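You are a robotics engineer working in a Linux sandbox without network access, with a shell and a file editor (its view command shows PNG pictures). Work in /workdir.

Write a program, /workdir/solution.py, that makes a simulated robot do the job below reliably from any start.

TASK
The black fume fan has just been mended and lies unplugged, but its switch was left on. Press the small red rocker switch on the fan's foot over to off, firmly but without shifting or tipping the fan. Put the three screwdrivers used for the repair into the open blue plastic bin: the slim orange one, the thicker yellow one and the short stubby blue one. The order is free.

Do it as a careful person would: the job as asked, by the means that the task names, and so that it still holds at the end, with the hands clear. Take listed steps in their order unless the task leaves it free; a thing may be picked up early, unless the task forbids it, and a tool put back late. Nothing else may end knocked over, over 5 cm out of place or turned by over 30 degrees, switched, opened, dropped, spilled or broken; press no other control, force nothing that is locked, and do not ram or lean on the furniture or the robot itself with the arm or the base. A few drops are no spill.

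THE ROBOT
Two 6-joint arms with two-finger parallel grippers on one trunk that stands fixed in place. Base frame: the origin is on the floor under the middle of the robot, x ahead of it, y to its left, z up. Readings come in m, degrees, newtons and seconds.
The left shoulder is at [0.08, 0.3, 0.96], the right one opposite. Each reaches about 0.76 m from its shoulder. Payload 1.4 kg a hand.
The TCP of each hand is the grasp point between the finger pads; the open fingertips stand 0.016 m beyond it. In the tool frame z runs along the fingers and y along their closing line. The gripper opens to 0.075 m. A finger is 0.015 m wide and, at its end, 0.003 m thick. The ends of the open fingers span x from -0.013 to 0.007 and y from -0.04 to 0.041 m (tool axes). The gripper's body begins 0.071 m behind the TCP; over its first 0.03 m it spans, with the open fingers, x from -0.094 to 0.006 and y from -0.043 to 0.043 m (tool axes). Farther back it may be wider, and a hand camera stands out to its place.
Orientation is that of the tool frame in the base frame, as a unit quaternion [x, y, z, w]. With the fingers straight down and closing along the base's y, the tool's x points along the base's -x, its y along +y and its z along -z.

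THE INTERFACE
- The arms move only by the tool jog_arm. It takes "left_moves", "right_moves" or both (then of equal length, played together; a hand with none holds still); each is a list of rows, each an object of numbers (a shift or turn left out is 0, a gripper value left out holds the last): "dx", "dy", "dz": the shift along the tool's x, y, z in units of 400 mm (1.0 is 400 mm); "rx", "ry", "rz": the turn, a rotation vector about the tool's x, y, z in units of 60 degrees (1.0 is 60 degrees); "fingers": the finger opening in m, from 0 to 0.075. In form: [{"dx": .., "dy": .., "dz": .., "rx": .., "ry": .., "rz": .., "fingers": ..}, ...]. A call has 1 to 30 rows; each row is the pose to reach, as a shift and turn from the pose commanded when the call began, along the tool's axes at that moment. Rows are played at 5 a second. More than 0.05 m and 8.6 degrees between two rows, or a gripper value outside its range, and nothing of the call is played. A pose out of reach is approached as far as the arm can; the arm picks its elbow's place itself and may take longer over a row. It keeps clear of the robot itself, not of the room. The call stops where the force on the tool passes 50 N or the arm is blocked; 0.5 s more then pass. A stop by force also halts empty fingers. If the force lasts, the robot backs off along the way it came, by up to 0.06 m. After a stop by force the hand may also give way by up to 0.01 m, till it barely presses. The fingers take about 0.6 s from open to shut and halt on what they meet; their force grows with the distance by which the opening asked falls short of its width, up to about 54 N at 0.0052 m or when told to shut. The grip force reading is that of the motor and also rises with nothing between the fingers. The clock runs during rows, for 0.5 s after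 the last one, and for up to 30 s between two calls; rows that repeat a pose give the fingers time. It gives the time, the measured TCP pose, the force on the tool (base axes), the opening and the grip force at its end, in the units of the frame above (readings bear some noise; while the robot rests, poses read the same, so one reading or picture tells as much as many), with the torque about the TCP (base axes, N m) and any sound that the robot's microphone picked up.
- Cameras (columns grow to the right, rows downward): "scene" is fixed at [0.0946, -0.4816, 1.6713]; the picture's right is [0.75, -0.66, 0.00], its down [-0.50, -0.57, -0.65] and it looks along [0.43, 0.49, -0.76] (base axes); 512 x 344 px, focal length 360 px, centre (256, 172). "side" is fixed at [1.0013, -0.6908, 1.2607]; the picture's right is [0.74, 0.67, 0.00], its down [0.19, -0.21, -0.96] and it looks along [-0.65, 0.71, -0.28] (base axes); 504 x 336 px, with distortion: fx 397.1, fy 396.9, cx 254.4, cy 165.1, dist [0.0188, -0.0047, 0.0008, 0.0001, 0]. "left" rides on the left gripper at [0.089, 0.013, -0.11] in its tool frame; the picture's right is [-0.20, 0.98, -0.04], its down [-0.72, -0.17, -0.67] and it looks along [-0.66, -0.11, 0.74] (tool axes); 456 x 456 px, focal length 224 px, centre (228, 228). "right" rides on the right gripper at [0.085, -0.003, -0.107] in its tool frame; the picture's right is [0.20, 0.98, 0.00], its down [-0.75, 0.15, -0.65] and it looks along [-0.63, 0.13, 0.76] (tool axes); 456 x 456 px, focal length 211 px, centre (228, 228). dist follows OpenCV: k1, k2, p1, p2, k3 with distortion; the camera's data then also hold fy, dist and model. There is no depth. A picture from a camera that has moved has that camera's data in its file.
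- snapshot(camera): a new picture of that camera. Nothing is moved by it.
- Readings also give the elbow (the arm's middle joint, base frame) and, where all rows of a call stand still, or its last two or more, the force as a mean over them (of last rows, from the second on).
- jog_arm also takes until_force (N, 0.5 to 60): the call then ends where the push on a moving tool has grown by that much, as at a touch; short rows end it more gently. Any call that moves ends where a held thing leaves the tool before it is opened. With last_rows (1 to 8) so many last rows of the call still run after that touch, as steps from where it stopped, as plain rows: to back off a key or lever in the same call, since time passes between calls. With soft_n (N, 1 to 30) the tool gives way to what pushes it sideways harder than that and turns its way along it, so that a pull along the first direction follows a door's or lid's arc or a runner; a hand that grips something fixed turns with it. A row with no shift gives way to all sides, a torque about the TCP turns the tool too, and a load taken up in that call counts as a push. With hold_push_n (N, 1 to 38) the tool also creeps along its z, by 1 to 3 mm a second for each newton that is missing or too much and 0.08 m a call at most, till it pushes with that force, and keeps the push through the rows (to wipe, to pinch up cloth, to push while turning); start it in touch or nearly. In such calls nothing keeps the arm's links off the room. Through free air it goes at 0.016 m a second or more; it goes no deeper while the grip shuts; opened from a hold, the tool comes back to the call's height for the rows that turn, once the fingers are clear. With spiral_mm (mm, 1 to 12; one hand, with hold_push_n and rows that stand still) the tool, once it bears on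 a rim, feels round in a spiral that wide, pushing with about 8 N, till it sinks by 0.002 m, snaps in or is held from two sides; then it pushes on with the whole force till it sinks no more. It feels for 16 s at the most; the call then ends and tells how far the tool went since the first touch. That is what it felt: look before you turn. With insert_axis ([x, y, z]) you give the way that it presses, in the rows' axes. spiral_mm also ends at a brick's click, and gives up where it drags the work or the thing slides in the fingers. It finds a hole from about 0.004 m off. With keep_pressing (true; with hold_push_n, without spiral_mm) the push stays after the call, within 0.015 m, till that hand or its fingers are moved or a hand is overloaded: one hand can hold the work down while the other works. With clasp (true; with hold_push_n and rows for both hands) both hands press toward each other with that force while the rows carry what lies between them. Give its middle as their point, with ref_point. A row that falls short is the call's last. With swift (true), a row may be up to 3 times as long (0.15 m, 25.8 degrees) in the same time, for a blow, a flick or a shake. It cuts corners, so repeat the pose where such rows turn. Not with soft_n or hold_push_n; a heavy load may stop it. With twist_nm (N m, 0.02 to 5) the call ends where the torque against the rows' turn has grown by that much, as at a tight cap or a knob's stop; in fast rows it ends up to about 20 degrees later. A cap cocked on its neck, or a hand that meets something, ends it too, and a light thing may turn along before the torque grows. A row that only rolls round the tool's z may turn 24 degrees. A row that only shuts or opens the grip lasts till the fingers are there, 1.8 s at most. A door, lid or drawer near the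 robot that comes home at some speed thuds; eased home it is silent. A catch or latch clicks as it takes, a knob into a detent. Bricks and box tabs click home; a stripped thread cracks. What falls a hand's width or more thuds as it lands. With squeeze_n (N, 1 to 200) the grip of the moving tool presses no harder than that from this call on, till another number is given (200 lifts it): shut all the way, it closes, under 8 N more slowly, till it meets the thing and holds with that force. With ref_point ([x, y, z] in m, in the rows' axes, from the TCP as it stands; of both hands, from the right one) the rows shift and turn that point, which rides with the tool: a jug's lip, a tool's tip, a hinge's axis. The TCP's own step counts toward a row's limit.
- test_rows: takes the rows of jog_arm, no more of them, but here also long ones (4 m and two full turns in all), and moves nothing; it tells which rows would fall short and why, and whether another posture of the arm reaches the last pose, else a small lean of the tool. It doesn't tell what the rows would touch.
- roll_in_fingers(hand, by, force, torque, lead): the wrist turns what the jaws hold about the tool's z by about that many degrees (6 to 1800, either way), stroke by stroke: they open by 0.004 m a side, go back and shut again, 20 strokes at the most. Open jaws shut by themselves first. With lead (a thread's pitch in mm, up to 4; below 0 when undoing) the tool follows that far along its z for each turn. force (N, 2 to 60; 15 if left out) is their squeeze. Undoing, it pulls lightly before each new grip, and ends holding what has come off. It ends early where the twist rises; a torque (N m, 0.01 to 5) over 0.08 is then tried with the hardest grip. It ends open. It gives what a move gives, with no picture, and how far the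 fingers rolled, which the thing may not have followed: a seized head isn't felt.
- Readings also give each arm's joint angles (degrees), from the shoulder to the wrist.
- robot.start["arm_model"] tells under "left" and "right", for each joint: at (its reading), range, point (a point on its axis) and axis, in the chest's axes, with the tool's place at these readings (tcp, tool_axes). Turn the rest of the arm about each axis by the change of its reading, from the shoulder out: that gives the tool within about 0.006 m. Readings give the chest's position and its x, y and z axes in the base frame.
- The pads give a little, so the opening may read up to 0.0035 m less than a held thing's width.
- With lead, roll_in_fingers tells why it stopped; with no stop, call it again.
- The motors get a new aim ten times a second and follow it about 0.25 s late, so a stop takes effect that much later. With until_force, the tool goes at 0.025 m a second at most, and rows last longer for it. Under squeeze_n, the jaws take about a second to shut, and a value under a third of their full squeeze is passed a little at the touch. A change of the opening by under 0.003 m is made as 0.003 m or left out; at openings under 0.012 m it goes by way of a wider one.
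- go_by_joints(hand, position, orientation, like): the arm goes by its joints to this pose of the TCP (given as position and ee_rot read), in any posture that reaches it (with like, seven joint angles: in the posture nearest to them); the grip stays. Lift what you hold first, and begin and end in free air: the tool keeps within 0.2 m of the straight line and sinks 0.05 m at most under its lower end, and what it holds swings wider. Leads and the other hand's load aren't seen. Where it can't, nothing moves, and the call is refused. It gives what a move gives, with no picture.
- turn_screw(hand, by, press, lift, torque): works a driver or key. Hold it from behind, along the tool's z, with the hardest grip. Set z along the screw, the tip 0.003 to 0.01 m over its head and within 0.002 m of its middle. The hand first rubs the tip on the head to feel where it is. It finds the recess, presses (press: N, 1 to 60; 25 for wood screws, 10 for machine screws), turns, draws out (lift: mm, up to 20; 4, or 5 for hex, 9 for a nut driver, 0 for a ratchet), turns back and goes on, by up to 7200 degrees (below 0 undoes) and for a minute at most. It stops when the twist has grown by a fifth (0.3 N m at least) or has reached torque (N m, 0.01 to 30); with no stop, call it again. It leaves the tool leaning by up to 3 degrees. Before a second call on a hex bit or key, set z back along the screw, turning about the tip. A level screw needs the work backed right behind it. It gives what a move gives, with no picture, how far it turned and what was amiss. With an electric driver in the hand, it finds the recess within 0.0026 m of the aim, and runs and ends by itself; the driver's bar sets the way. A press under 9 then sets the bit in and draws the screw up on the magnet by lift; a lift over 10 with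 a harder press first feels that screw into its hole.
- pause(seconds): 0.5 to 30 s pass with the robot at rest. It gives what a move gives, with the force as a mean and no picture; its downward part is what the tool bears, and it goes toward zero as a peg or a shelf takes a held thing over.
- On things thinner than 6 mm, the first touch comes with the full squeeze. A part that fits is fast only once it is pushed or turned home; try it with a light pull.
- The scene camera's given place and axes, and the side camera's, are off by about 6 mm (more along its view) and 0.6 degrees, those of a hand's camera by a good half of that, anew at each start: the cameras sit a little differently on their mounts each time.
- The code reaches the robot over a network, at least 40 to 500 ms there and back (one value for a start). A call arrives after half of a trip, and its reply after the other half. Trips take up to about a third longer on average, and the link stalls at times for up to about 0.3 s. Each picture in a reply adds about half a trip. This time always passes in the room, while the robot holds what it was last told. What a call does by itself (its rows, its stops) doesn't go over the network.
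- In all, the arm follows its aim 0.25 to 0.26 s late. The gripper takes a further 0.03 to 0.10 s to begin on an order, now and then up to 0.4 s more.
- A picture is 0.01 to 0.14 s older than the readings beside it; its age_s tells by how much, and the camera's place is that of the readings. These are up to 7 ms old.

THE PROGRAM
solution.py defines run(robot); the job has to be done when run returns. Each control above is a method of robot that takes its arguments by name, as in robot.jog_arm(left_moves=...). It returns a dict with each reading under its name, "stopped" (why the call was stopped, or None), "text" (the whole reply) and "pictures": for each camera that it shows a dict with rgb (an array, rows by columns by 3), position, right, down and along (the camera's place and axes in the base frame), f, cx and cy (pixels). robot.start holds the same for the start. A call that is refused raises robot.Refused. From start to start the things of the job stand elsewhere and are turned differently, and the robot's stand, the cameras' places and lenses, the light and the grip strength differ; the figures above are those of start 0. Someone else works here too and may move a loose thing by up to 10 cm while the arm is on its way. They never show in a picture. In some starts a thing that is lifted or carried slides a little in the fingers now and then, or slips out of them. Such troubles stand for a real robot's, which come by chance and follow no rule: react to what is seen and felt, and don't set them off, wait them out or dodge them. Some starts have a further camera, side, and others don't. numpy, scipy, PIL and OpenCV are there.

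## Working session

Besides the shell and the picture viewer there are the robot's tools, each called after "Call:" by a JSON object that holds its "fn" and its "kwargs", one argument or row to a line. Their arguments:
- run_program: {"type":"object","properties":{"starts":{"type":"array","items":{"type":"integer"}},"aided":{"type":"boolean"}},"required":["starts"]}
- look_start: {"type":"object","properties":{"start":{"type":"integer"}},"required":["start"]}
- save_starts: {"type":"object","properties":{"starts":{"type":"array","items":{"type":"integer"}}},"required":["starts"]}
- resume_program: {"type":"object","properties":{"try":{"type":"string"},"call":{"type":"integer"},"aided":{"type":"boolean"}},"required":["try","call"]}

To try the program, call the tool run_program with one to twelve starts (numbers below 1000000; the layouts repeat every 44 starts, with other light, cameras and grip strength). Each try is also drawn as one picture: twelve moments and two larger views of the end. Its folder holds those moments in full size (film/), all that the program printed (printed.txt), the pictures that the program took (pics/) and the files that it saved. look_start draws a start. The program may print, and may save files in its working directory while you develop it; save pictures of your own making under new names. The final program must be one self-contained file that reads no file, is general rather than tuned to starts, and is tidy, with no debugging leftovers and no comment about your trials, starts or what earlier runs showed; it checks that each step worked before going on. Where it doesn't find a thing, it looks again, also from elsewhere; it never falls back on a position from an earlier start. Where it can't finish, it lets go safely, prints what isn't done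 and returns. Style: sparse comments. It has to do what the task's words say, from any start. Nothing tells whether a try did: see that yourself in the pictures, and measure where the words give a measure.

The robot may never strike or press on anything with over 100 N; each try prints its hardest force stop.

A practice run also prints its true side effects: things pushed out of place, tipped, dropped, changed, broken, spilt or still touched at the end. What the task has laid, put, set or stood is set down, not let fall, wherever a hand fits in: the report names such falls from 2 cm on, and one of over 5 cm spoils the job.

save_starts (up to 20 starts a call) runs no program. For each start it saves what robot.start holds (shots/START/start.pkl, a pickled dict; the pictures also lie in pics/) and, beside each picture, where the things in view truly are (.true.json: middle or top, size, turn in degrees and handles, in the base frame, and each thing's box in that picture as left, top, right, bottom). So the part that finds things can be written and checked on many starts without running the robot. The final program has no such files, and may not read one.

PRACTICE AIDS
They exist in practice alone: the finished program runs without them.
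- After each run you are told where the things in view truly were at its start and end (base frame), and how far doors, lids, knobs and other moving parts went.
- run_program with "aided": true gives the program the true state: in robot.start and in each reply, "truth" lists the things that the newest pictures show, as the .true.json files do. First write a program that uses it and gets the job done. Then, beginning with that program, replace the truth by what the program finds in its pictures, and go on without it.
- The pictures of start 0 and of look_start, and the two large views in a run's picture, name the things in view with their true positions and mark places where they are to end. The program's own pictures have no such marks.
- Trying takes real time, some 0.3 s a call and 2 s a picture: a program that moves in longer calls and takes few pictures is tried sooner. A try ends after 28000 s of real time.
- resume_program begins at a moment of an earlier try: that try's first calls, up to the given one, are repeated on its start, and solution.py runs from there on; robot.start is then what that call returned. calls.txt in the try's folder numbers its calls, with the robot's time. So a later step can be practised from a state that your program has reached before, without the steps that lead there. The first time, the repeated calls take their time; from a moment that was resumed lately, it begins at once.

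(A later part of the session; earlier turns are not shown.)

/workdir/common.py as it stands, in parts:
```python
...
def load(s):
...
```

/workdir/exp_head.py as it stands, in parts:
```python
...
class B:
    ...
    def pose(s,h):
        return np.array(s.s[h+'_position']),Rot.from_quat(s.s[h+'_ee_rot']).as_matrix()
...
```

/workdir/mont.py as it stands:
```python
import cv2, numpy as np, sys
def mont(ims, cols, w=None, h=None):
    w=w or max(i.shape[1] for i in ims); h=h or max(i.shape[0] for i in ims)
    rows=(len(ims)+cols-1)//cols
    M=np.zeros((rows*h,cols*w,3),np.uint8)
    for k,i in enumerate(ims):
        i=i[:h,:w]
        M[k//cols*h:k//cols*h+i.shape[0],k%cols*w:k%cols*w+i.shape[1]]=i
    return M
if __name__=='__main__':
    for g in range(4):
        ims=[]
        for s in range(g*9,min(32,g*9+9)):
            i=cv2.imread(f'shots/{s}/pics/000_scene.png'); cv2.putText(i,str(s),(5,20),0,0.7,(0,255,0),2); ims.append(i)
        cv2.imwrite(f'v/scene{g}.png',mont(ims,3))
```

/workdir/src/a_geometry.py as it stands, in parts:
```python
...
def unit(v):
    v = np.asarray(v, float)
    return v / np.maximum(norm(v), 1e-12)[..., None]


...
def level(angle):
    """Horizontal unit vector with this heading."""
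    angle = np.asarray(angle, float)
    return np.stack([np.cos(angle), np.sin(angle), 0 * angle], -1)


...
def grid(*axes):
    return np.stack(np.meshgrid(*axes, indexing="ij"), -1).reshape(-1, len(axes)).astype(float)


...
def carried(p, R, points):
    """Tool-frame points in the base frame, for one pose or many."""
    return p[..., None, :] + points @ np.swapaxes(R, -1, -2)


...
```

Call:
{"fn": "run_program", "kwargs": {
  "starts": [1,2,5,6,8,9,10,11,12,14,16,24],
  "aided": true
}}

```text
start 1: the program ran to its end; ended at 22 s after 19 calls; force stops 0; side effects: none; picture: runs/007_start1/film.png
truly, at the start (base frame, m): fume fan switch middle [0.517, 0.278, 0.883], turned to 12.0 degrees (shut -12.0, open 12.0); fume fan middle [0.543, 0.335, 0.933], turned -79.0 degrees; flat screwdriver middle [0.667, 0.081, 0.863], turned 75.0 degrees; knob bin middle [0.599, -0.205, 0.918], turned 161.0 degrees; stubby screwdriver middle [0.567, 0.038, 0.871], turned 85.0 degrees; cross-head screwdriver middle [0.683, -0.017, 0.87], turned 5.0 degrees; fan rotor middle [0.543, 0.335, 0.94], turned to -0.0 degrees (shut 0.0, open 360.0); fume fan cord middle [0.602, 0.388, 0.922]; fume fan plug middle [0.619, 0.417, 0.876], turned -81.0 degrees; bass neck middle [0.696, 0.729, 0.876], turned -85.0 degrees
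truly, at the end (base frame, m): fume fan switch middle [0.517, 0.278, 0.883], turned to 12.0 degrees (shut -12.0, open 12.0); fume fan middle [0.543, 0.335, 0.933], turned -79.0 degrees; flat screwdriver middle [0.667, 0.081, 0.863], turned 75.0 degrees; knob bin middle [0.599, -0.205, 0.918], turned 161.0 degrees; stubby screwdriver middle [0.567, 0.038, 0.871], turned 85.0 degrees; cross-head screwdriver middle [0.683, -0.017, 0.87], turned 5.0 degrees; fan rotor middle [0.543, 0.335, 0.94], turned to -0.0 degrees (shut 0.0, open 360.0); fume fan cord middle [0.602, 0.388, 0.922]; barrel knob middle [0.627, -0.225, 0.866], turned 83.0 degrees; skirted knob middle [0.64, -0.193, 0.867], turned -58.0 degrees; fume fan plug middle [0.619, 0.417, 0.876], turned -81.0 degrees; dome knob middle [0.655, -0.158, 0.869], turned 161.0 degrees; roll of copper tape middle [0.758, 0.244, 0.88], turned -131.0 degrees; black test lead middle [0.802, -0.045, 0.89]
truly, parts that move: fume fan switch turns from -12 (shut) to 12 (open) degrees: 12 at the start, 12 to 12 on the way, 12 at the end; fan rotor turns from 0 (shut) to 360 (open) degrees: -0 at the start, -0 to -0 on the way, -0 at the end

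start 2: the program ran to its end; ended at 23 s after 19 calls; force stops 0; side effects: none; picture: runs/007_start2/film.png
truly, at the start (base frame, m): fume fan switch middle [0.601, 0.139, 0.754], turned to 12.0 degrees (shut -12.0, open 12.0); fume fan middle [0.631, 0.185, 0.801], turned -87.0 degrees; flat screwdriver middle [0.53, -0.069, 0.735], turned -113.0 degrees; knob bin middle [0.583, -0.29, 0.783], turned 156.0 degrees; stubby screwdriver middle [0.615, -0.01, 0.743], turned -82.0 degrees; cross-head screwdriver middle [0.678, -0.105, 0.741], turned 3.0 degrees; fan rotor middle [0.631, 0.185, 0.807], turned to 0.0 degrees (shut 0.0, open 360.0); dome knob middle [0.567, -0.25, 0.741], turned 31.0 degrees; barrel knob middle [0.584, -0.211, 0.738], turned -110.0 degrees
truly, at the end (base frame, m): fume fan switch middle [0.601, 0.139, 0.754], turned to 12.0 degrees (shut -12.0, open 12.0); fume fan middle [0.631, 0.185, 0.801], turned -87.0 degrees; flat screwdriver middle [0.53, -0.069, 0.735], turned -113.0 degrees; knob bin middle [0.583, -0.29, 0.783], turned 156.0 degrees; stubby screwdriver middle [0.615, -0.01, 0.743], turned -82.0 degrees; cross-head screwdriver middle [0.678, -0.105, 0.741], turned 3.0 degrees; fan rotor middle [0.631, 0.185, 0.807], turned to 0.0 degrees (shut 0.0, open 360.0); fume fan cord middle [0.656, 0.256, 0.789]; skirted knob middle [0.546, -0.292, 0.739], turned 172.0 degrees; dome knob middle [0.567, -0.25, 0.741], turned 31.0 degrees; dome knob middle [0.577, -0.307, 0.741], turned 125.0 degrees; fume fan plug middle [0.6, 0.307, 0.745], turned -84.0 degrees; barrel knob middle [0.591, -0.269, 0.738], turned -16.0 degrees; barrel knob middle [0.584, -0.211, 0.738], turned -110.0 degrees; barrel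 knob middle [0.607, -0.312, 0.738], turned 78.0 degrees; skirted knob middle [0.607, -0.226, 0.739], turned -157.0 degrees
truly, parts that move: fume fan switch turns from -12 (shut) to 12 (open) degrees: 12 at the start, 12 to 12 on the way, 12 at the end; fan rotor turns from 0 (shut) to 360 (open) degrees: 0 at the start, 0 to 0 on the way, 0 at the end

start 5: the program ran to its end; ended at 25 s after 19 calls; force stops 0; side effects: none; picture: runs/007_start5/film.png
truly, at the start (base frame, m): fume fan switch middle [0.615, 0.118, 0.874], turned to 12.0 degrees (shut -12.0, open 12.0); fume fan middle [0.648, 0.163, 0.919], turned -90.0 degrees; flat screwdriver middle [0.671, -0.038, 0.857], turned 7.0 degrees; knob bin middle [0.562, -0.308, 0.908], turned -83.0 degrees; stubby screwdriver middle [0.53, -0.051, 0.866], turned -66.0 degrees; cross-head screwdriver middle [0.673, -0.139, 0.864], turned 0.0 degrees; skirted knob middle [0.496, -0.32, 0.86], turned -36.0 degrees; dome knob middle [0.498, -0.279, 0.863], turned -83.0 degrees; skirted knob middle [0.534, -0.277, 0.86], turned 58.0 degrees; barrel knob middle [0.541, -0.312, 0.859], turned 105.0 degrees; barrel knob middle [0.568, -0.275, 0.859], turned -161.0 degrees; fume fan plug middle [0.651, 0.284, 0.867], turned -93.0 degrees; dome knob middle [0.579, -0.305, 0.863], turned -114.0 degrees; fan rotor middle [0.648, 0.163, 0.925], turned to -0.0 degrees (shut 0.0, open 360.0); fume fan cord middle [0.701, 0.228, 0.903]; roll of copper tape middle [0.789, 0.119, 0.876], turned -121.0 degrees
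truly, at the end (base frame, m): fume fan switch middle [0.615, 0.118, 0.874], turned to 12.0 degrees (shut -12.0, open 12.0); fume fan middle [0.648, 0.163, 0.919], turned -90.0 degrees; flat screwdriver middle [0.671, -0.038, 0.857], turned 7.0 degrees; knob bin middle [0.562, -0.308, 0.908], turned -83.0 degrees; stubby screwdriver middle [0.53, -0.051, 0.866], turned -66.0 degrees; cross-head screwdriver middle [0.673, -0.139, 0.864], turned 0.0 degrees; dome knob middle [0.498, -0.279, 0.863], turned -83.0 degrees; skirted knob middle [0.496, -0.32, 0.86], turned -36.0 degrees; fan rotor middle [0.648, 0.163, 0.925], turned to -0.0 degrees (shut 0.0, open 360.0); barrel knob middle [0.495, -0.349, 0.859], turned 11.0 degrees; skirted knob middle [0.534, -0.277, 0.86], turned 58.0 degrees; barrel knob middle [0.541, -0.312, 0.859], turned 105.0 degrees; dome knob middle [0.537, -0.345, 0.863], turned 152.0 degrees; barrel knob middle [0.568, -0.275, 0.859], turned -161.0 degrees; dome knob middle [0.579, -0.305, 0.863], turned -114.0 degrees; skirted knob middle [0.582, -0.341, 0.86], turned -67.0 degrees
truly, parts that move: fume fan switch turns from -12 (shut) to 12 (open) degrees: 12 at the start, 12 to 12 on the way, 12 at the end; fan rotor turns from 0 (shut) to 360 (open) degrees: -0 at the start, -0 to -0 on the way, -0 at the end

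start 6: the program ran to its end; ended at 24 s after 19 calls; force stops 0; side effects: none; picture: runs/007_start6/film.png
truly, at the start (base frame, m): fume fan switch middle [0.58, 0.063, 0.782], turned to 12.0 degrees (shut -12.0, open 12.0); fume fan middle [0.621, 0.11, 0.833], turned -95.0 degrees; flat screwdriver middle [0.455, -0.143, 0.762], turned -130.0 degrees; knob bin middle [0.483, -0.391, 0.81], turned -152.0 degrees; stubby screwdriver middle [0.46, 0.004, 0.769], turned 165.0 degrees; cross-head screwdriver middle [0.621, -0.183, 0.769], turned -5.0 degrees; barrel knob middle [0.42, -0.339, 0.764], turned -58.0 degrees; skirted knob middle [0.447, -0.33, 0.765], turned -105.0 degrees; dome knob middle [0.44, -0.379, 0.768], turned 83.0 degrees; dome knob middle [0.485, -0.317, 0.768], turned -152.0 degrees; barrel knob middle [0.471, -0.371, 0.764], turned 36.0 degrees; skirted knob middle [0.501, -0.353, 0.765], turned -11.0 degrees; skirted knob middle [0.461, -0.422, 0.765], turned -136.0 degrees; dome knob middle [0.493, -0.407, 0.768], turned 177.0 degrees; fume fan plug middle [0.646, 0.245, 0.773], turned -99.0 degrees; fan rotor middle [0.62, 0.11, 0.84], turned to 0.0 degrees (shut 0.0, open 360.0)
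truly, at the end (base frame, m): fume fan switch middle [0.58, 0.063, 0.782], turned to 12.0 degrees (shut -12.0, open 12.0); fume fan middle [0.621, 0.11, 0.833], turned -95.0 degrees; flat screwdriver middle [0.455, -0.143, 0.762], turned -130.0 degrees; knob bin middle [0.483, -0.391, 0.81], turned -152.0 degrees; stubby screwdriver middle [0.46, 0.004, 0.769], turned 165.0 degrees; cross-head screwdriver middle [0.621, -0.183, 0.769], turned -5.0 degrees; fan rotor middle [0.62, 0.11, 0.84], turned to 0.0 degrees (shut 0.0, open 360.0); barrel knob middle [0.42, -0.339, 0.764], turned -58.0 degrees; skirted knob middle [0.447, -0.33, 0.765], turned -105.0 degrees; dome knob middle [0.485, -0.317, 0.768], turned -152.0 degrees; dome knob middle [0.44, -0.379, 0.768], turned 83.0 degrees; barrel knob middle [0.471, -0.371, 0.764], turned 36.0 degrees; skirted knob middle [0.501, -0.353, 0.765], turned -11.0 degrees; fume fan cord middle [0.682, 0.174, 0.805]; dome knob middle [0.493, -0.407, 0.768], turned 177.0 degrees; skirted knob middle [0.461, -0.422, 0.765], turned -136.0 degrees
truly, parts that move: fume fan switch turns from -12 (shut) to 12 (open) degrees: 12 at the start, 12 to 12 on the way, 12 at the end; fan rotor turns from 0 (shut) to 360 (open) degrees: 0 at the start, 0 to 0 on the way, 0 at the end

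start 8: the program ran to its end; ended at 29 s after 19 calls; force stops 0; side effects: none; picture: runs/007_start8/film.png
truly, at the start (base frame, m): fume fan middle [0.585, 0.215, 0.933], turned -87.0 degrees; flat screwdriver middle [0.652, 0.025, 0.868], turned 2.0 degrees; knob bin middle [0.54, -0.274, 0.922], turned 40.0 degrees; stubby screwdriver middle [0.431, 0.145, 0.878], turned -180.0 degrees; cross-head screwdriver middle [0.63, -0.092, 0.875], turned 3.0 degrees; fume fan plug middle [0.597, 0.342, 0.881], turned -87.0 degrees; barrel knob middle [0.509, -0.288, 0.871], turned -38.0 degrees; fan rotor middle [0.585, 0.215, 0.939], turned to 0.0 degrees (shut 0.0, open 360.0); dome knob middle [0.527, -0.262, 0.875], turned 9.0 degrees; fume fan cord middle [0.625, 0.279, 0.911]; barrel knob middle [0.556, -0.291, 0.871], turned -132.0 degrees; skirted knob middle [0.557, -0.239, 0.872], turned 56.0 degrees; dome knob middle [0.586, -0.276, 0.875], turned -85.0 degrees; skirted knob middle [0.588, -0.325, 0.872], turned 87.0 degrees; barrel knob middle [0.613, -0.31, 0.871], turned 134.0 degrees; roll of copper tape middle [0.715, 0.162, 0.887], turned -68.0 degrees
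truly, at the end (base frame, m): fume fan switch middle [0.554, 0.163, 0.886], turned to 12.0 degrees (shut -12.0, open 12.0); fume fan middle [0.585, 0.215, 0.933], turned -87.0 degrees; flat screwdriver middle [0.652, 0.025, 0.868], turned 2.0 degrees; knob bin middle [0.54, -0.274, 0.922], turned 40.0 degrees; stubby screwdriver middle [0.431, 0.145, 0.878], turned -180.0 degrees; cross-head screwdriver middle [0.63, -0.092, 0.875], turned 3.0 degrees; fan rotor middle [0.585, 0.215, 0.939], turned to 0.0 degrees (shut 0.0, open 360.0); barrel knob middle [0.509, -0.288, 0.871], turned -38.0 degrees; dome knob middle [0.527, -0.262, 0.875], turned 9.0 degrees; fume fan cord middle [0.625, 0.279, 0.911]; barrel knob middle [0.556, -0.291, 0.871], turned -132.0 degrees; skirted knob middle [0.557, -0.239, 0.872], turned 56.0 degrees; dome knob middle [0.586, -0.276, 0.875], turned -85.0 degrees; fume fan plug middle [0.597, 0.342, 0.881], turned -87.0 degrees; skirted knob middle [0.588, -0.325, 0.872], turned 87.0 degrees; barrel knob middle [0.613, -0.31, 0.871], turned 134.0 degrees
truly, parts that move: fan rotor turns from 0 (shut) to 360 (open) degrees: 0 at the start, 0 to 0 on the way, 0 at the end; fume fan switch turns from -12 (shut) to 12 (open) degrees: 12 at the start, 12 to 12 on the way, 12 at the end

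start 9: the program ran to its end; ended at 32 s after 19 calls; force stops 0; side effects: none; picture: runs/007_start9/film.png
truly, at the start (base frame, m): fume fan middle [0.58, 0.203, 0.835], turned -94.0 degrees; flat screwdriver middle [0.572, -0.037, 0.771], turned -71.0 degrees; knob bin middle [0.638, -0.344, 0.821], turned -156.0 degrees; stubby screwdriver middle [0.649, 0.021, 0.78], turned 176.0 degrees; cross-head screwdriver middle [0.708, -0.075, 0.777], turned 6.0 degrees; fan rotor middle [0.579, 0.203, 0.841], turned to 0.0 degrees (shut 0.0, open 360.0); barrel knob middle [0.578, -0.29, 0.774], turned -62.0 degrees; dome knob middle [0.596, -0.329, 0.777], turned 79.0 degrees; skirted knob middle [0.606, -0.282, 0.775], turned -109.0 degrees; fume fan plug middle [0.627, 0.353, 0.784], turned -63.0 degrees; fume fan cord middle [0.633, 0.263, 0.791]; barrel knob middle [0.627, -0.324, 0.774], turned 32.0 degrees; dome knob middle [0.645, -0.271, 0.777], turned -156.0 degrees; dome knob middle [0.647, -0.36, 0.777], turned 173.0 degrees; skirted knob middle [0.658, -0.307, 0.775], turned -15.0 degrees; barrel knob middle [0.671, -0.34, 0.774], turned 126.0 degrees
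truly, at the end (base frame, m): fume fan switch middle [0.544, 0.159, 0.789], turned to 12.0 degrees (shut -12.0, open 12.0); fume fan middle [0.58, 0.203, 0.835], turned -94.0 degrees; flat screwdriver middle [0.572, -0.037, 0.771], turned -71.0 degrees; knob bin middle [0.638, -0.344, 0.821], turned -156.0 degrees; stubby screwdriver middle [0.649, 0.021, 0.78], turned 176.0 degrees; cross-head screwdriver middle [0.708, -0.075, 0.777], turned 6.0 degrees; fan rotor middle [0.579, 0.203, 0.841], turned to 0.0 degrees (shut 0.0, open 360.0); fume fan cord middle [0.633, 0.263, 0.791]; barrel knob middle [0.578, -0.29, 0.774], turned -62.0 degrees; dome knob middle [0.596, -0.329, 0.777], turned 79.0 degrees; skirted knob middle [0.606, -0.282, 0.775], turned -109.0 degrees; fume fan plug middle [0.627, 0.353, 0.784], turned -63.0 degrees; barrel knob middle [0.627, -0.324, 0.774], turned 32.0 degrees; dome knob middle [0.645, -0.271, 0.777], turned -156.0 degrees; dome knob middle [0.647, -0.36, 0.777], turned 173.0 degrees; skirted knob middle [0.658, -0.307, 0.775], turned -15.0 degrees
truly, parts that move: fan rotor turns from 0 (shut) to 360 (open) degrees: 0 at the start, 0 to 0 on the way, 0 at the end; fume fan switch turns from -12 (shut) to 12 (open) degrees: 12 at the start, 12 to 12 on the way, 12 at the end

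start 10: the program ran to its end; ended at 22 s after 19 calls; force stops 0; side effects: none; picture: runs/007_start10/film.png
truly, at the start (base frame, m): fume fan switch middle [0.594, 0.153, 0.858], turned to 12.0 degrees (shut -12.0, open 12.0); fume fan middle [0.625, 0.202, 0.909], turned -82.0 degrees; flat screwdriver middle [0.529, 0.049, 0.837], turned -119.0 degrees; knob bin middle [0.641, -0.324, 0.887], turned -14.0 degrees; stubby screwdriver middle [0.511, 0.161, 0.846], turned -83.0 degrees; cross-head screwdriver middle [0.71, -0.05, 0.844], turned 7.0 degrees; dome knob middle [0.591, -0.372, 0.842], turned -14.0 degrees; skirted knob middle [0.603, -0.339, 0.84], turned 127.0 degrees; barrel knob middle [0.612, -0.307, 0.84], turned -92.0 degrees; fume fan plug middle [0.639, 0.326, 0.848], turned -87.0 degrees; fume fan cord middle [0.641, 0.288, 0.862]; barrel knob middle [0.637, -0.345, 0.84], turned 174.0 degrees; fan rotor middle [0.625, 0.202, 0.916], turned to -0.0 degrees (shut 0.0, open 360.0); dome knob middle [0.644, -0.307, 0.842], turned -45.0 degrees; skirted knob middle [0.629, -0.388, 0.84], turned 33.0 degrees; dome knob middle [0.666, -0.36, 0.842], turned -139.0 degrees
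truly, at the end (base frame, m): fume fan switch middle [0.594, 0.153, 0.858], turned to 12.0 degrees (shut -12.0, open 12.0); fume fan middle [0.625, 0.202, 0.909], turned -82.0 degrees; flat screwdriver middle [0.529, 0.049, 0.837], turned -119.0 degrees; knob bin middle [0.641, -0.324, 0.887], turned -14.0 degrees; stubby screwdriver middle [0.511, 0.161, 0.846], turned -83.0 degrees; cross-head screwdriver middle [0.71, -0.05, 0.844], turned 7.0 degrees; fan rotor middle [0.625, 0.202, 0.916], turned to -0.0 degrees (shut 0.0, open 360.0); fume fan cord middle [0.641, 0.288, 0.862]; dome knob middle [0.591, -0.372, 0.842], turned -14.0 degrees; skirted knob middle [0.603, -0.339, 0.84], turned 127.0 degrees; barrel knob middle [0.612, -0.307, 0.84], turned -92.0 degrees; fume fan plug middle [0.639, 0.326, 0.848], turned -87.0 degrees; dome knob middle [0.644, -0.307, 0.842], turned -45.0 degrees; barrel knob middle [0.637, -0.345, 0.84], turned 174.0 degrees; skirted knob middle [0.629, -0.388, 0.84], turned 33.0 degrees; dome knob middle [0.666, -0.36, 0.842], turned -139.0 degrees
truly, parts that move: fume fan switch turns from -12 (shut) to 12 (open) degrees: 12 at the start, 12 to 12 on the way, 12 at the end; fan rotor turns from 0 (shut) to 360 (open) degrees: -0 at the start, -0 to -0 on the way, -0 at the end

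start 11: the program ran to its end; ended at 25 s after 19 calls; force stops 0; side effects: none; picture: runs/007_start11/film.png
truly, at the start (base frame, m): fume fan switch middle [0.573, 0.146, 0.783], turned to 12.0 degrees (shut -12.0, open 12.0); fume fan middle [0.607, 0.191, 0.831], turned -88.0 degrees; flat screwdriver middle [0.787, 0.003, 0.763], turned 10.0 degrees; knob bin middle [0.58, -0.38, 0.811], turned -3.0 degrees; stubby screwdriver middle [0.512, 0.052, 0.771], turned 33.0 degrees; cross-head screwdriver middle [0.634, -0.096, 0.767], turned 2.0 degrees; barrel knob middle [0.547, -0.368, 0.766], turned -81.0 degrees; skirted knob middle [0.544, -0.403, 0.766], turned 138.0 degrees; dome knob middle [0.579, -0.362, 0.769], turned -34.0 degrees; dome knob middle [0.539, -0.44, 0.769], turned -3.0 degrees; barrel knob middle [0.58, -0.402, 0.766], turned -175.0 degrees; fan rotor middle [0.607, 0.191, 0.838], turned to 0.0 degrees (shut 0.0, open 360.0); fume fan plug middle [0.622, 0.315, 0.777], turned -89.0 degrees; dome knob middle [0.612, -0.412, 0.769], turned -128.0 degrees; fume fan cord middle [0.653, 0.247, 0.799]; black test lead middle [0.75, -0.154, 0.784]
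truly, at the end (base frame, m): fume fan switch middle [0.573, 0.146, 0.783], turned to 12.0 degrees (shut -12.0, open 12.0); fume fan middle [0.607, 0.191, 0.831], turned -88.0 degrees; flat screwdriver middle [0.787, 0.003, 0.763], turned 10.0 degrees; knob bin middle [0.58, -0.38, 0.811], turned -3.0 degrees; stubby screwdriver middle [0.512, 0.052, 0.771], turned 33.0 degrees; cross-head screwdriver middle [0.634, -0.096, 0.767], turned 2.0 degrees; fan rotor middle [0.607, 0.191, 0.838], turned to 0.0 degrees (shut 0.0, open 360.0); fume fan cord middle [0.653, 0.247, 0.799]; barrel knob middle [0.547, -0.368, 0.766], turned -81.0 degrees; skirted knob middle [0.544, -0.403, 0.766], turned 138.0 degrees; dome knob middle [0.579, -0.362, 0.769], turned -34.0 degrees; fume fan plug middle [0.622, 0.315, 0.777], turned -89.0 degrees; dome knob middle [0.539, -0.44, 0.769], turned -3.0 degrees; barrel knob middle [0.58, -0.402, 0.766], turned -175.0 degrees; skirted knob middle [0.616, -0.365, 0.766], turned 13.0 degrees; dome knob middle [0.612, -0.412, 0.769], turned -128.0 degrees
truly, parts that move: fume fan switch turns from -12 (shut) to 12 (open) degrees: 12 at the start, 12 to 12 on the way, 12 at the end; fan rotor turns from 0 (shut) to 360 (open) degrees: 0 at the start, 0 to 0 on the way, 0 at the end

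start 12: the program ran to its end; ended at 31 s after 19 calls; force stops 0; side effects: none; picture: runs/007_start12/film.png
truly, at the start (base frame, m): fume fan switch middle [0.619, 0.214, 0.914], turned to 12.0 degrees (shut -12.0, open 12.0); fume fan middle [0.643, 0.27, 0.964], turned -76.0 degrees; flat screwdriver middle [0.716, 0.132, 0.894], turned 22.0 degrees; knob bin middle [0.555, -0.25, 0.948], turned -169.0 degrees; stubby screwdriver middle [0.51, 0.138, 0.903], turned 31.0 degrees; cross-head screwdriver middle [0.677, 0.017, 0.903], turned 3.0 degrees; barrel knob middle [0.59, -0.254, 0.897], turned 113.0 degrees; skirted knob middle [0.585, -0.216, 0.898], turned -28.0 degrees; dome knob middle [0.58, -0.176, 0.901], turned -169.0 degrees; fume fan cord middle [0.645, 0.346, 0.938]; fan rotor middle [0.643, 0.27, 0.97], turned to -0.0 degrees (shut 0.0, open 360.0); fume fan plug middle [0.623, 0.456, 0.908], turned -65.0 degrees
truly, at the end (base frame, m): fume fan switch middle [0.619, 0.214, 0.914], turned to 12.0 degrees (shut -12.0, open 12.0); fume fan middle [0.643, 0.27, 0.964], turned -76.0 degrees; flat screwdriver middle [0.716, 0.132, 0.894], turned 22.0 degrees; knob bin middle [0.555, -0.25, 0.948], turned -169.0 degrees; stubby screwdriver middle [0.51, 0.138, 0.903], turned 31.0 degrees; cross-head screwdriver middle [0.677, 0.017, 0.903], turned 3.0 degrees; fan rotor middle [0.643, 0.27, 0.97], turned to -0.0 degrees (shut 0.0, open 360.0); barrel knob middle [0.59, -0.254, 0.897], turned 113.0 degrees; skirted knob middle [0.585, -0.216, 0.898], turned -28.0 degrees; dome knob middle [0.58, -0.176, 0.901], turned -169.0 degrees; fume fan cord middle [0.645, 0.346, 0.938]; fume fan plug middle [0.623, 0.456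, 0.908], turned -65.0 degrees; roll of copper tape middle [0.764, 0.31, 0.913], turned -98.0 degrees; black test lead middle [0.792, -0.03, 0.92]
truly, parts that move: fume fan switch turns from -12 (shut) to 12 (open) degrees: 12 at the start, 12 to 12 on the way, 12 at the end; fan rotor turns from 0 (shut) to 360 (open) degrees: -0 at the start, -0 to -0 on the way, -0 at the end

start 14: the program ran to its end; ended at 24 s after 19 calls; force stops 0; side effects: none; picture: runs/007_start14/film.png
truly, at the start (base frame, m): fume fan switch middle [0.604, 0.163, 0.801], turned to 12.0 degrees (shut -12.0, open 12.0); fume fan middle [0.636, 0.208, 0.846], turned -90.0 degrees; flat screwdriver middle [0.682, 0.037, 0.784], turned -116.0 degrees; knob bin middle [0.592, -0.279, 0.833], turned 2.0 degrees; stubby screwdriver middle [0.538, -0.023, 0.791], turned 25.0 degrees; cross-head screwdriver middle [0.699, -0.079, 0.79], turned 4.0 degrees; skirted knob middle [0.559, -0.305, 0.787], turned 143.0 degrees; dome knob middle [0.558, -0.341, 0.789], turned 2.0 degrees; barrel knob middle [0.56, -0.27, 0.787], turned -76.0 degrees; dome knob middle [0.59, -0.261, 0.789], turned -29.0 degrees; barrel knob middle [0.594, -0.301, 0.787], turned -170.0 degrees; skirted knob middle [0.598, -0.346, 0.787], turned 49.0 degrees; dome knob middle [0.625, -0.308, 0.789], turned -123.0 degrees; skirted knob middle [0.626, -0.261, 0.787], turned 18.0 degrees; barrel knob middle [0.626, -0.35, 0.787], turned 96.0 degrees; fume fan plug middle [0.633, 0.33, 0.794], turned -74.0 degrees
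truly, at the end (base frame, m): fume fan switch middle [0.604, 0.163, 0.801], turned to 12.0 degrees (shut -12.0, open 12.0); fume fan middle [0.636, 0.208, 0.846], turned -90.0 degrees; flat screwdriver middle [0.682, 0.037, 0.784], turned -116.0 degrees; knob bin middle [0.592, -0.279, 0.833], turned 2.0 degrees; stubby screwdriver middle [0.538, -0.023, 0.791], turned 25.0 degrees; cross-head screwdriver middle [0.699, -0.079, 0.79], turned 4.0 degrees; fan rotor middle [0.636, 0.208, 0.852], turned to 0.0 degrees (shut 0.0, open 360.0); barrel knob middle [0.56, -0.27, 0.787], turned -76.0 degrees; skirted knob middle [0.559, -0.305, 0.787], turned 143.0 degrees; dome knob middle [0.558, -0.341, 0.789], turned 2.0 degrees; fume fan cord middle [0.668, 0.287, 0.829]; dome knob middle [0.59, -0.261, 0.789], turned -29.0 degrees; barrel knob middle [0.594, -0.301, 0.787], turned -170.0 degrees; skirted knob middle [0.598, -0.346, 0.787], turned 49.0 degrees; fume fan plug middle [0.633, 0.33, 0.794], turned -74.0 degrees; dome knob middle [0.625, -0.308, 0.789], turned -123.0 degrees
truly, parts that move: fume fan switch turns from -12 (shut) to 12 (open) degrees: 12 at the start, 12 to 12 on the way, 12 at the end; fan rotor turns from 0 (shut) to 360 (open) degrees: 0 at the start, 0 to 0 on the way, 0 at the end

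start 16: the program ran to its end; ended at 27 s after 19 calls; force stops 0; side effects: none; picture: runs/007_start16/film.png
truly, at the start (base frame, m): fume fan switch middle [0.605, 0.163, 0.873], turned to 12.0 degrees (shut -12.0, open 12.0); fume fan middle [0.638, 0.216, 0.921], turned -89.0 degrees; flat screwdriver middle [0.656, 0.0, 0.853], turned 169.0 degrees; knob bin middle [0.551, -0.341, 0.906], turned -107.0 degrees; stubby screwdriver middle [0.515, 0.117, 0.862], turned -165.0 degrees; cross-head screwdriver middle [0.693, -0.068, 0.86], turned 2.0 degrees; barrel knob middle [0.468, -0.352, 0.857], turned -13.0 degrees; skirted knob middle [0.482, -0.324, 0.857], turned -60.0 degrees; dome knob middle [0.5, -0.285, 0.86], turned -107.0 degrees; dome knob middle [0.511, -0.365, 0.86], turned 128.0 degrees; barrel knob middle [0.528, -0.335, 0.857], turned 81.0 degrees; skirted knob middle [0.536, -0.299, 0.857], turned 34.0 degrees; fan rotor middle [0.638, 0.216, 0.928], turned to 0.0 degrees (shut 0.0, open 360.0); skirted knob middle [0.556, -0.381, 0.857], turned -91.0 degrees; barrel knob middle [0.57, -0.311, 0.857], turned 175.0 degrees; fume fan cord middle [0.662, 0.312, 0.879]
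truly, at the end (base frame, m): fume fan switch middle [0.605, 0.163, 0.873], turned to 12.0 degrees (shut -12.0, open 12.0); fume fan middle [0.638, 0.216, 0.921], turned -89.0 degrees; flat screwdriver middle [0.656, 0.0, 0.853], turned 169.0 degrees; knob bin middle [0.551, -0.341, 0.906], turned -107.0 degrees; stubby screwdriver middle [0.515, 0.117, 0.862], turned -165.0 degrees; cross-head screwdriver middle [0.693, -0.068, 0.86], turned 2.0 degrees; fan rotor middle [0.638, 0.216, 0.928], turned to 0.0 degrees (shut 0.0, open 360.0); dome knob middle [0.5, -0.285, 0.86], turned -107.0 degrees; skirted knob middle [0.482, -0.324, 0.857], turned -60.0 degrees; barrel knob middle [0.468, -0.352, 0.857], turned -13.0 degrees; dome knob middle [0.511, -0.365, 0.86], turned 128.0 degrees; skirted knob middle [0.536, -0.299, 0.857], turned 34.0 degrees; barrel knob middle [0.528, -0.335, 0.857], turned 81.0 degrees; barrel knob middle [0.57, -0.311, 0.857], turned 175.0 degrees; dome knob middle [0.569, -0.344, 0.86], turned -138.0 degrees; skirted knob middle [0.556, -0.381, 0.857], turned -91.0 degrees
truly, parts that move: fume fan switch turns from -12 (shut) to 12 (open) degrees: 12 at the start, 12 to 12 on the way, 12 at the end; fan rotor turns from 0 (shut) to 360 (open) degrees: 0 at the start, 0 to 0 on the way, 0 at the end

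start 24: the program ran to its end; ended at 24 s after 19 calls; force stops 0; side effects: none; picture: runs/007_start24/film.png
truly, at the start (base frame, m): fume fan switch middle [0.514, 0.1, 0.801], turned to 12.0 degrees (shut -12.0, open 12.0); fume fan middle [0.565, 0.127, 0.849], turned -116.0 degrees; flat screwdriver middle [0.566, -0.1, 0.782], turned -170.0 degrees; knob bin middle [0.478, -0.353, 0.833], turned 46.0 degrees; stubby screwdriver middle [0.572, 0.007, 0.791], turned 179.0 degrees; cross-head screwdriver middle [0.622, -0.165, 0.789], turned -4.0 degrees; skirted knob middle [0.489, -0.317, 0.786], turned 62.0 degrees; barrel knob middle [0.495, -0.368, 0.785], turned -126.0 degrees; dome knob middle [0.522, -0.352, 0.788], turned -79.0 degrees; fan rotor middle [0.565, 0.127, 0.856], turned to -0.0 degrees (shut 0.0, open 360.0); fume fan plug middle [0.637, 0.233, 0.795], turned -105.0 degrees; fume fan cord middle [0.622, 0.172, 0.805]; barrel knob middle [0.552, -0.382, 0.785], turned 140.0 degrees; roll of copper tape middle [0.703, 0.057, 0.8], turned -134.0 degrees; bass neck middle [0.747, 0.558, 0.794], turned -94.0 degrees; black test lead middle [0.725, -0.215, 0.804]
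truly, at the end (base frame, m): fume fan switch middle [0.514, 0.1, 0.801], turned to 12.0 degrees (shut -12.0, open 12.0); fume fan middle [0.565, 0.127, 0.849], turned -116.0 degrees; flat screwdriver middle [0.566, -0.1, 0.782], turned -170.0 degrees; knob bin middle [0.478, -0.353, 0.833], turned 46.0 degrees; stubby screwdriver middle [0.572, 0.007, 0.791], turned 179.0 degrees; cross-head screwdriver middle [0.622, -0.165, 0.789], turned -4.0 degrees; fan rotor middle [0.565, 0.127, 0.856], turned to -0.0 degrees (shut 0.0, open 360.0); dome knob middle [0.464, -0.341, 0.788], turned 15.0 degrees; fume fan cord middle [0.622, 0.172, 0.805]; skirted knob middle [0.489, -0.317, 0.786], turned 62.0 degrees; barrel knob middle [0.449, -0.368, 0.785], turned -32.0 degrees; barrel knob middle [0.495, -0.368, 0.785], turned -126.0 degrees; dome knob middle [0.522, -0.352, 0.788], turned -79.0 degrees; skirted knob middle [0.473, -0.394, 0.786], turned -173.0 degrees; fume fan plug middle [0.637, 0.233, 0.795], turned -105.0 degrees; dome knob middle [0.498, -0.422, 0.788], turned 46.0 degrees
truly, parts that move: fume fan switch turns from -12 (shut) to 12 (open) degrees: 12 at the start, 12 to 12 on the way, 12 at the end; fan rotor turns from 0 (shut) to 360 (open) degrees: -0 at the start, -0 to -0 on the way, -0 at the end
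```

```bash
cd /workdir; cat > src/b_views.py <<'E'


# ---------------------------------------------------------------- the hand's shape

def hand_parts(opening):
    """Convex pieces of the gripper, as corner points in the tool frame."""
    finger = np.array([(x, y, z) for z, far, thick in ((0.016, -0.001, 0.003), (-0.046, -0.06, 0.022),
                                                       (-0.062, -0.066, 0.022))
                       for x in (0.007, far) for y in (0, thick)])
    fingers = [(finger + (0, opening / 2, 0)) * (1, side, 1) for side in (1, -1)]
    plate = grid((-0.094, 0.006), (-0.043, 0.043), (-0.06, -0.085))
    motor = np.vstack([level(np.arange(8) * np.pi / 4) * 0.033 + (-0.044, 0, z) for z in (-0.085, -0.19)])
    return fingers + [plate, motor]


# ---------------------------------------------------------------- pictures

class View:
    """One picture with the best known pose of its camera."""

    def __init__(self, picture):
        self.f, self.centre = picture["f"], np.array([picture["cx"], picture["cy"]]) - 0.5
        self.rgb = np.ascontiguousarray(picture["rgb"], dtype=np.uint8)
        if picture.get("dist") is not None:
            ideal = np.array([[self.f, 0, self.centre[0]], [0, self.f, self.centre[1]], [0, 0, 1]])
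            lens = ideal.copy()
            lens[1, 1] = picture.get("fy", self.f)
            self.rgb = cv2.undistort(self.rgb, lens, np.array(picture["dist"], float), None, ideal)
        self.eye = np.array(picture["position"], float)
        self.axes = Rot.from_matrix(np.array([picture[k] for k in ("right", "down", "along")], float).T).as_matrix()
        self.hidden = np.zeros(self.rgb.shape[:2], np.uint8)
        self.log = np.log(cv2.GaussianBlur(self.rgb.astype(np.float32), (0, 0), 0.6) + 10)
        self.arm = self.joints = None

    def project(self, points):
        X = (points - self.eye) @ self.axes
        return X[..., :2] / np.maximum(X[..., 2:], 0.004) * self.f + self.centre

    def rays(self, pixels):
        flat = (np.asarray(pixels, float) - self.centre) / self.f
        return unit(np.concatenate([flat, np.ones_like(flat[..., :1])], -1)) @ self.axes.T

    def at_height(self, pixels, z):
        rays = self.rays(pixels)
        return self.eye + rays * ((z - self.eye[2]) / np.minimum(rays[..., 2], -1e-3))[..., None]

    def sample(self, image, points):
        u, v = np.moveaxis(self.project(points), -1, 0)
        if image.ndim == 2:
            return ndimage.map_coordinates(image, [v, u], output=float, order=1, mode="nearest")
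        return np.stack([ndimage.map_coordinates(image[..., k], [v, u], output=float, order=1, mode="nearest")
                         for k in range(image.shape[2])], -1)

    def shows(self, points):
        uv = self.project(points)
        inside = ((uv > 1) & (uv < np.array(self.hidden.shape[::-1]) - 2)).all(-1)
        return inside & ((points - self.eye) @ self.axes[:, 2] > 0.02) & (self.sample(self.hidden, points) < 0.5)

    def outline(self, parts, grow=0):
        mask = np.zeros_like(self.hidden)
        for points in parts:
            if ((points - self.eye) @ self.axes[:, 2]).max() > 0.02:
                cv2.fillConvexPoly(mask, cv2.convexHull(np.rint(self.project(points)).astype(np.int32)), 1)
        return cv2.dilate(mask, disc(grow))

    def ride(self, arm, joints, opening):
        """Tie a hand camera's picture to its arm, and mask the gripper."""
        self.arm, self.joints, self.opening = arm, joints, opening
        self.eye, self.axes = arm.camera_pose(joints)
        self.tcp, self.tool = arm.real.pose(joints)
        self.hidden = self.outline([carried(self.tcp, self.tool, part) for part in hand_parts(opening)], 4)


def disc(radius):
    return cv2.getStructuringElement(cv2.MORPH_ELLIPSE, (2 * radius + 1,) * 2)


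def blobs(mask, least=1):
    """Pixel lists (column, row) of a mask's connected parts, largest first."""
    _, labels, stats, _ = cv2.connectedComponentsWithStats(mask.astype(np.uint8))
    order = 1 + np.argsort(-stats[1:, 4])
    return [np.argwhere(labels == k)[:, ::-1] for k in order[:40] if stats[k, 4] >= least]


def signed_distance(mask):
    mask = mask.astype(np.uint8)
    inside, outside = (cv2.distanceTransform(m, cv2.DIST_L2, 5) for m in (mask, 1 - mask))
    return cv2.GaussianBlur(np.clip(np.where(mask, 0.5 - inside, outside - 0.5), -500, 500), (0, 0), 0.8)
E
cat > dev.py <<'E'
import glob, pickle, sys, time
from common import load
from mont import mont
exec(''.join(open(f).read() for f in sorted(glob.glob('/workdir/src/*.py'))))
np.set_printoptions(precision=1,suppress=True,linewidth=200)
SURV={int(f.split('start')[1].split('/')[0]):f for f in glob.glob('/workdir/runs/007_*/log.pkl')}
def rd(r,h): return np.array(r[h+'_position']),Rot.from_quat(r[h+'_ee_rot']).as_matrix()
def show(ims,cols,name='v/a.png',gamma=1):
    M=mont([np.ascontiguousarray(i[...,::-1]) if i.ndim==3 else np.dstack([i]*3) for i in ims],cols)
    cv2.imwrite(name,((M/255.)**gamma*255).astype('uint8'))
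E
python3 - <<'E'
from dev import *
ims=[]
for s in sorted(SURV)[:12]:
    L=pickle.load(open(SURV[s],'rb'))
    for h in('left','right'):
        E=np.array([np.r_[(rd(r,h)[0]-r['cmd'][h][0])*1e3,Rot.from_matrix(rd(r,h)[1]@r['cmd'][h][1].T).as_rotvec(degrees=True)] for t,r in L if t=='go'])
        if s<9: print(s,h,E.mean(0),E.std(0))
        P=[r for t,r in L if t=='snap' and h in r['pictures']]
        if h=='left':
            im=np.median([r['pictures'][h]['rgb'] for r in P],0).astype(np.uint8); v=View(P[0]['pictures'][h]); p,R=rd(P[0],h)
            im=cv2.resize(im,None,fx=2,fy=2,interpolation=cv2.INTER_CUBIC)
            for part in hand_parts(0)[:2]: cv2.polylines(im,[cv2.convexHull((v.project(carried(p,R,part))*2+1).astype(np.int32))],True,(0,255,0),1)
            c=(v.project(p)*2).astype(int); ims.append(im[c[1]-70:c[1]+230,c[0]-130:c[0]+130])
show(ims,6,gamma=.7)
E
```

```text
1 left [-0.6  1.6  0.5 -0.1  0.1  0. ] [1.6 1.3 1.7 0.2 0.3 0.2]
1 right [ 0.6  0.1 -1.6 -0.1  0.2  0.3] [1.4 1.5 2.7 0.2 0.3 0.3]
2 left [-1.9  0.4 -0.7  0.1  0.3  0.1] [1.2 1.1 1.3 0.1 0.3 0.2]
2 right [ 0.   1.2 -1.5 -0.   0.5  0.2] [1.5 0.7 2.7 0.2 0.2 0.4]
5 left [-2.3  0.7 -1.8 -0.   0.4 -0. ] [1.7 1.6 2.2 0.2 0.3 0.3]
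5 right [-0.2  0.3 -2.  -0.1  0.3  0.2] [1.2 1.  3.1 0.2 0.2 0.3]
6 left [-1.7  0.8 -0.5 -0.2  0.2  0. ] [2.1 1.5 1.8 0.2 0.2 0.2]
6 right [ 1.4  0.1 -2.5 -0.2  0.4  0.1] [1.8 1.  3.9 0.3 0.5 0.3]
8 left [-0.5  0.2  0.5  0.   0.2 -0.1] [1.3 0.8 2.2 0.2 0.3 0.2]
8 right [ 0.2 -0.5 -2.4 -0.2  0.4  0.1] [2.4 1.8 3.2 0.2 0.2 0.4]
```

View /workdir/v/a.png

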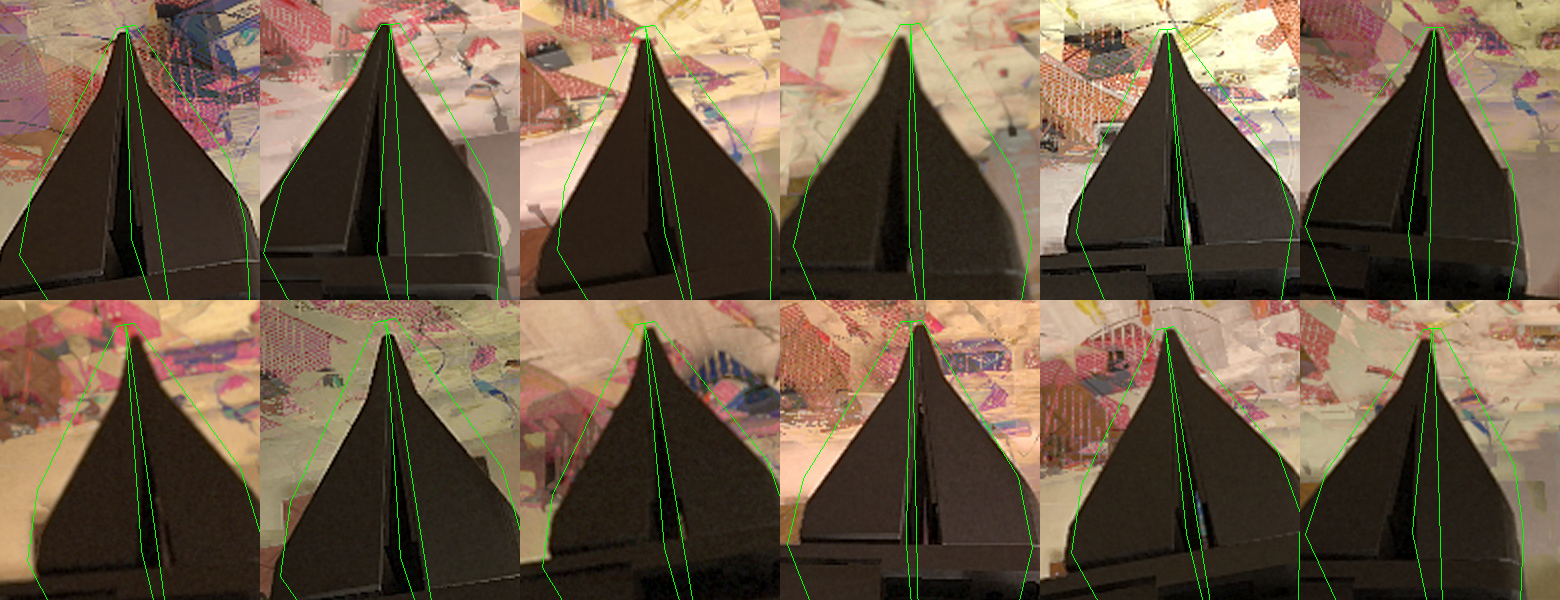

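```bash
cd /workdir; python3 - <<'E'
from dev import *
Z=np.arange(.020,-.064,-.002); Y=np.arange(-.04,.0401,.0002); A=[]; tips=[]
for s in sorted(SURV):
    L=pickle.load(open(SURV[s],'rb'))
    for h in('left','right'):
        P=[r for t,r in L if t=='snap' and h in r['pictures']]
        g=np.array([r['pictures'][h]['rgb'].max(-1) for r in P]).astype(np.float32).max(0); v=View(P[0]['pictures'][h]); p,R=rd(P[0],h)
        im=v.sample(g,carried(p,R,grid([.007],Y,Z))).reshape(len(Y),len(Z))
        dark=np.median(im[abs(Y)<.012][:,Z<-.035]); lit=np.median(im[abs(Y)>.02][:,Z>-.02])
        m=im<(dark*.6+lit*.4); lab,_=ndimage.label(m); m=lab==np.bincount(lab[m]).argmax()
        A.append([(Y[c].min(),Y[c].max()) if c.any() else (np.nan,np.nan) for c in m.T]); tips.append((dark,lit))
A=np.array(A)*1e3
for k,z in enumerate(Z):
    if k<8 or k%2: print(round(z*1e3),np.isfinite(A[:,k,0]).sum(),np.nanmedian(A[:,k],0),np.nanmedian(np.diff(A[:,k]))/2,np.nanstd(A[:,k].mean(1)).round(1),np.nanstd(np.diff(A[:,k])/2).round(1))
print(np.array(tips).T.round())
E
```

```text
20 3 [-3.4  1. ] 2.099999999999987 1.1 0.3
18 5 [-3.4  1.4] 2.099999999999987 2.4 0.7
16 6 [-3.7  1.3] 2.2499999999999867 2.3 0.6
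14 7 [-4.2  2.2] 2.499999999999985 2.2 0.8
12 13 [-1.8  1.8] 1.8999999999999884 1.9 0.9
10 17 [-2.4  2. ] 2.0999999999999877 1.9 1.0
8 23 [-2.8  2.4] 1.999999999999988 1.9 1.0
6 24 [-2.8  2.5] 2.3499999999999854 1.9 1.0
2 24 [-3.7  3.4] 3.0499999999999816 1.9 1.0
-2 24 [-4.5  4. ] 3.8499999999999766 1.9 1.0
-6 24 [-5.1  4.8] 4.549999999999972 1.9 1.1
-10 24 [-5.9  5.5] 5.299999999999969 1.9 1.3
-14 24 [-7.   6.4] 6.199999999999962 1.9 1.6
-18 24 [-8.2  7.7] 7.649999999999954 1.9 1.9
-22 24 [-10.    9.5] 9.449999999999942 1.9 1.9
-26 24 [-11.7  11.2] 11.049999999999933 1.9 2.0
-30 24 [-13.5  12.9] 12.749999999999922 1.9 1.9
-34 24 [-15.1  14.7] 14.399999999999913 1.9 1.9
-38 24 [-16.9  16.3] 16.099999999999902 1.8 1.9
-42 24 [-18.5  18.1] 17.899999999999892 1.9 1.9
-46 24 [-20.2  19.8] 19.449999999999882 1.9 1.9
-50 24 [-21.7  21.3] 20.999999999999872 1.9 1.8
-54 24 [-23.2  22.6] 22.249999999999865 1.9 1.4
-58 24 [-23.9  22.8] 22.849999999999863 2.0 1.7
-62 24 [-24.5  23.5] 23.84999999999986 3.1 2.3
[[ 48.  33.  38.  35.  46.  46.  44.  56.  61.  34.  38.  31.  46.  31.  33.  34.  35.  23.  63.  25.  42.  31.  38.  26.]
 [188. 192. 232. 249. 246. 255. 216. 255. 255. 250. 174. 228. 220. 248. 165. 200. 215. 204. 238. 188. 225. 223. 219. 202.]]
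```

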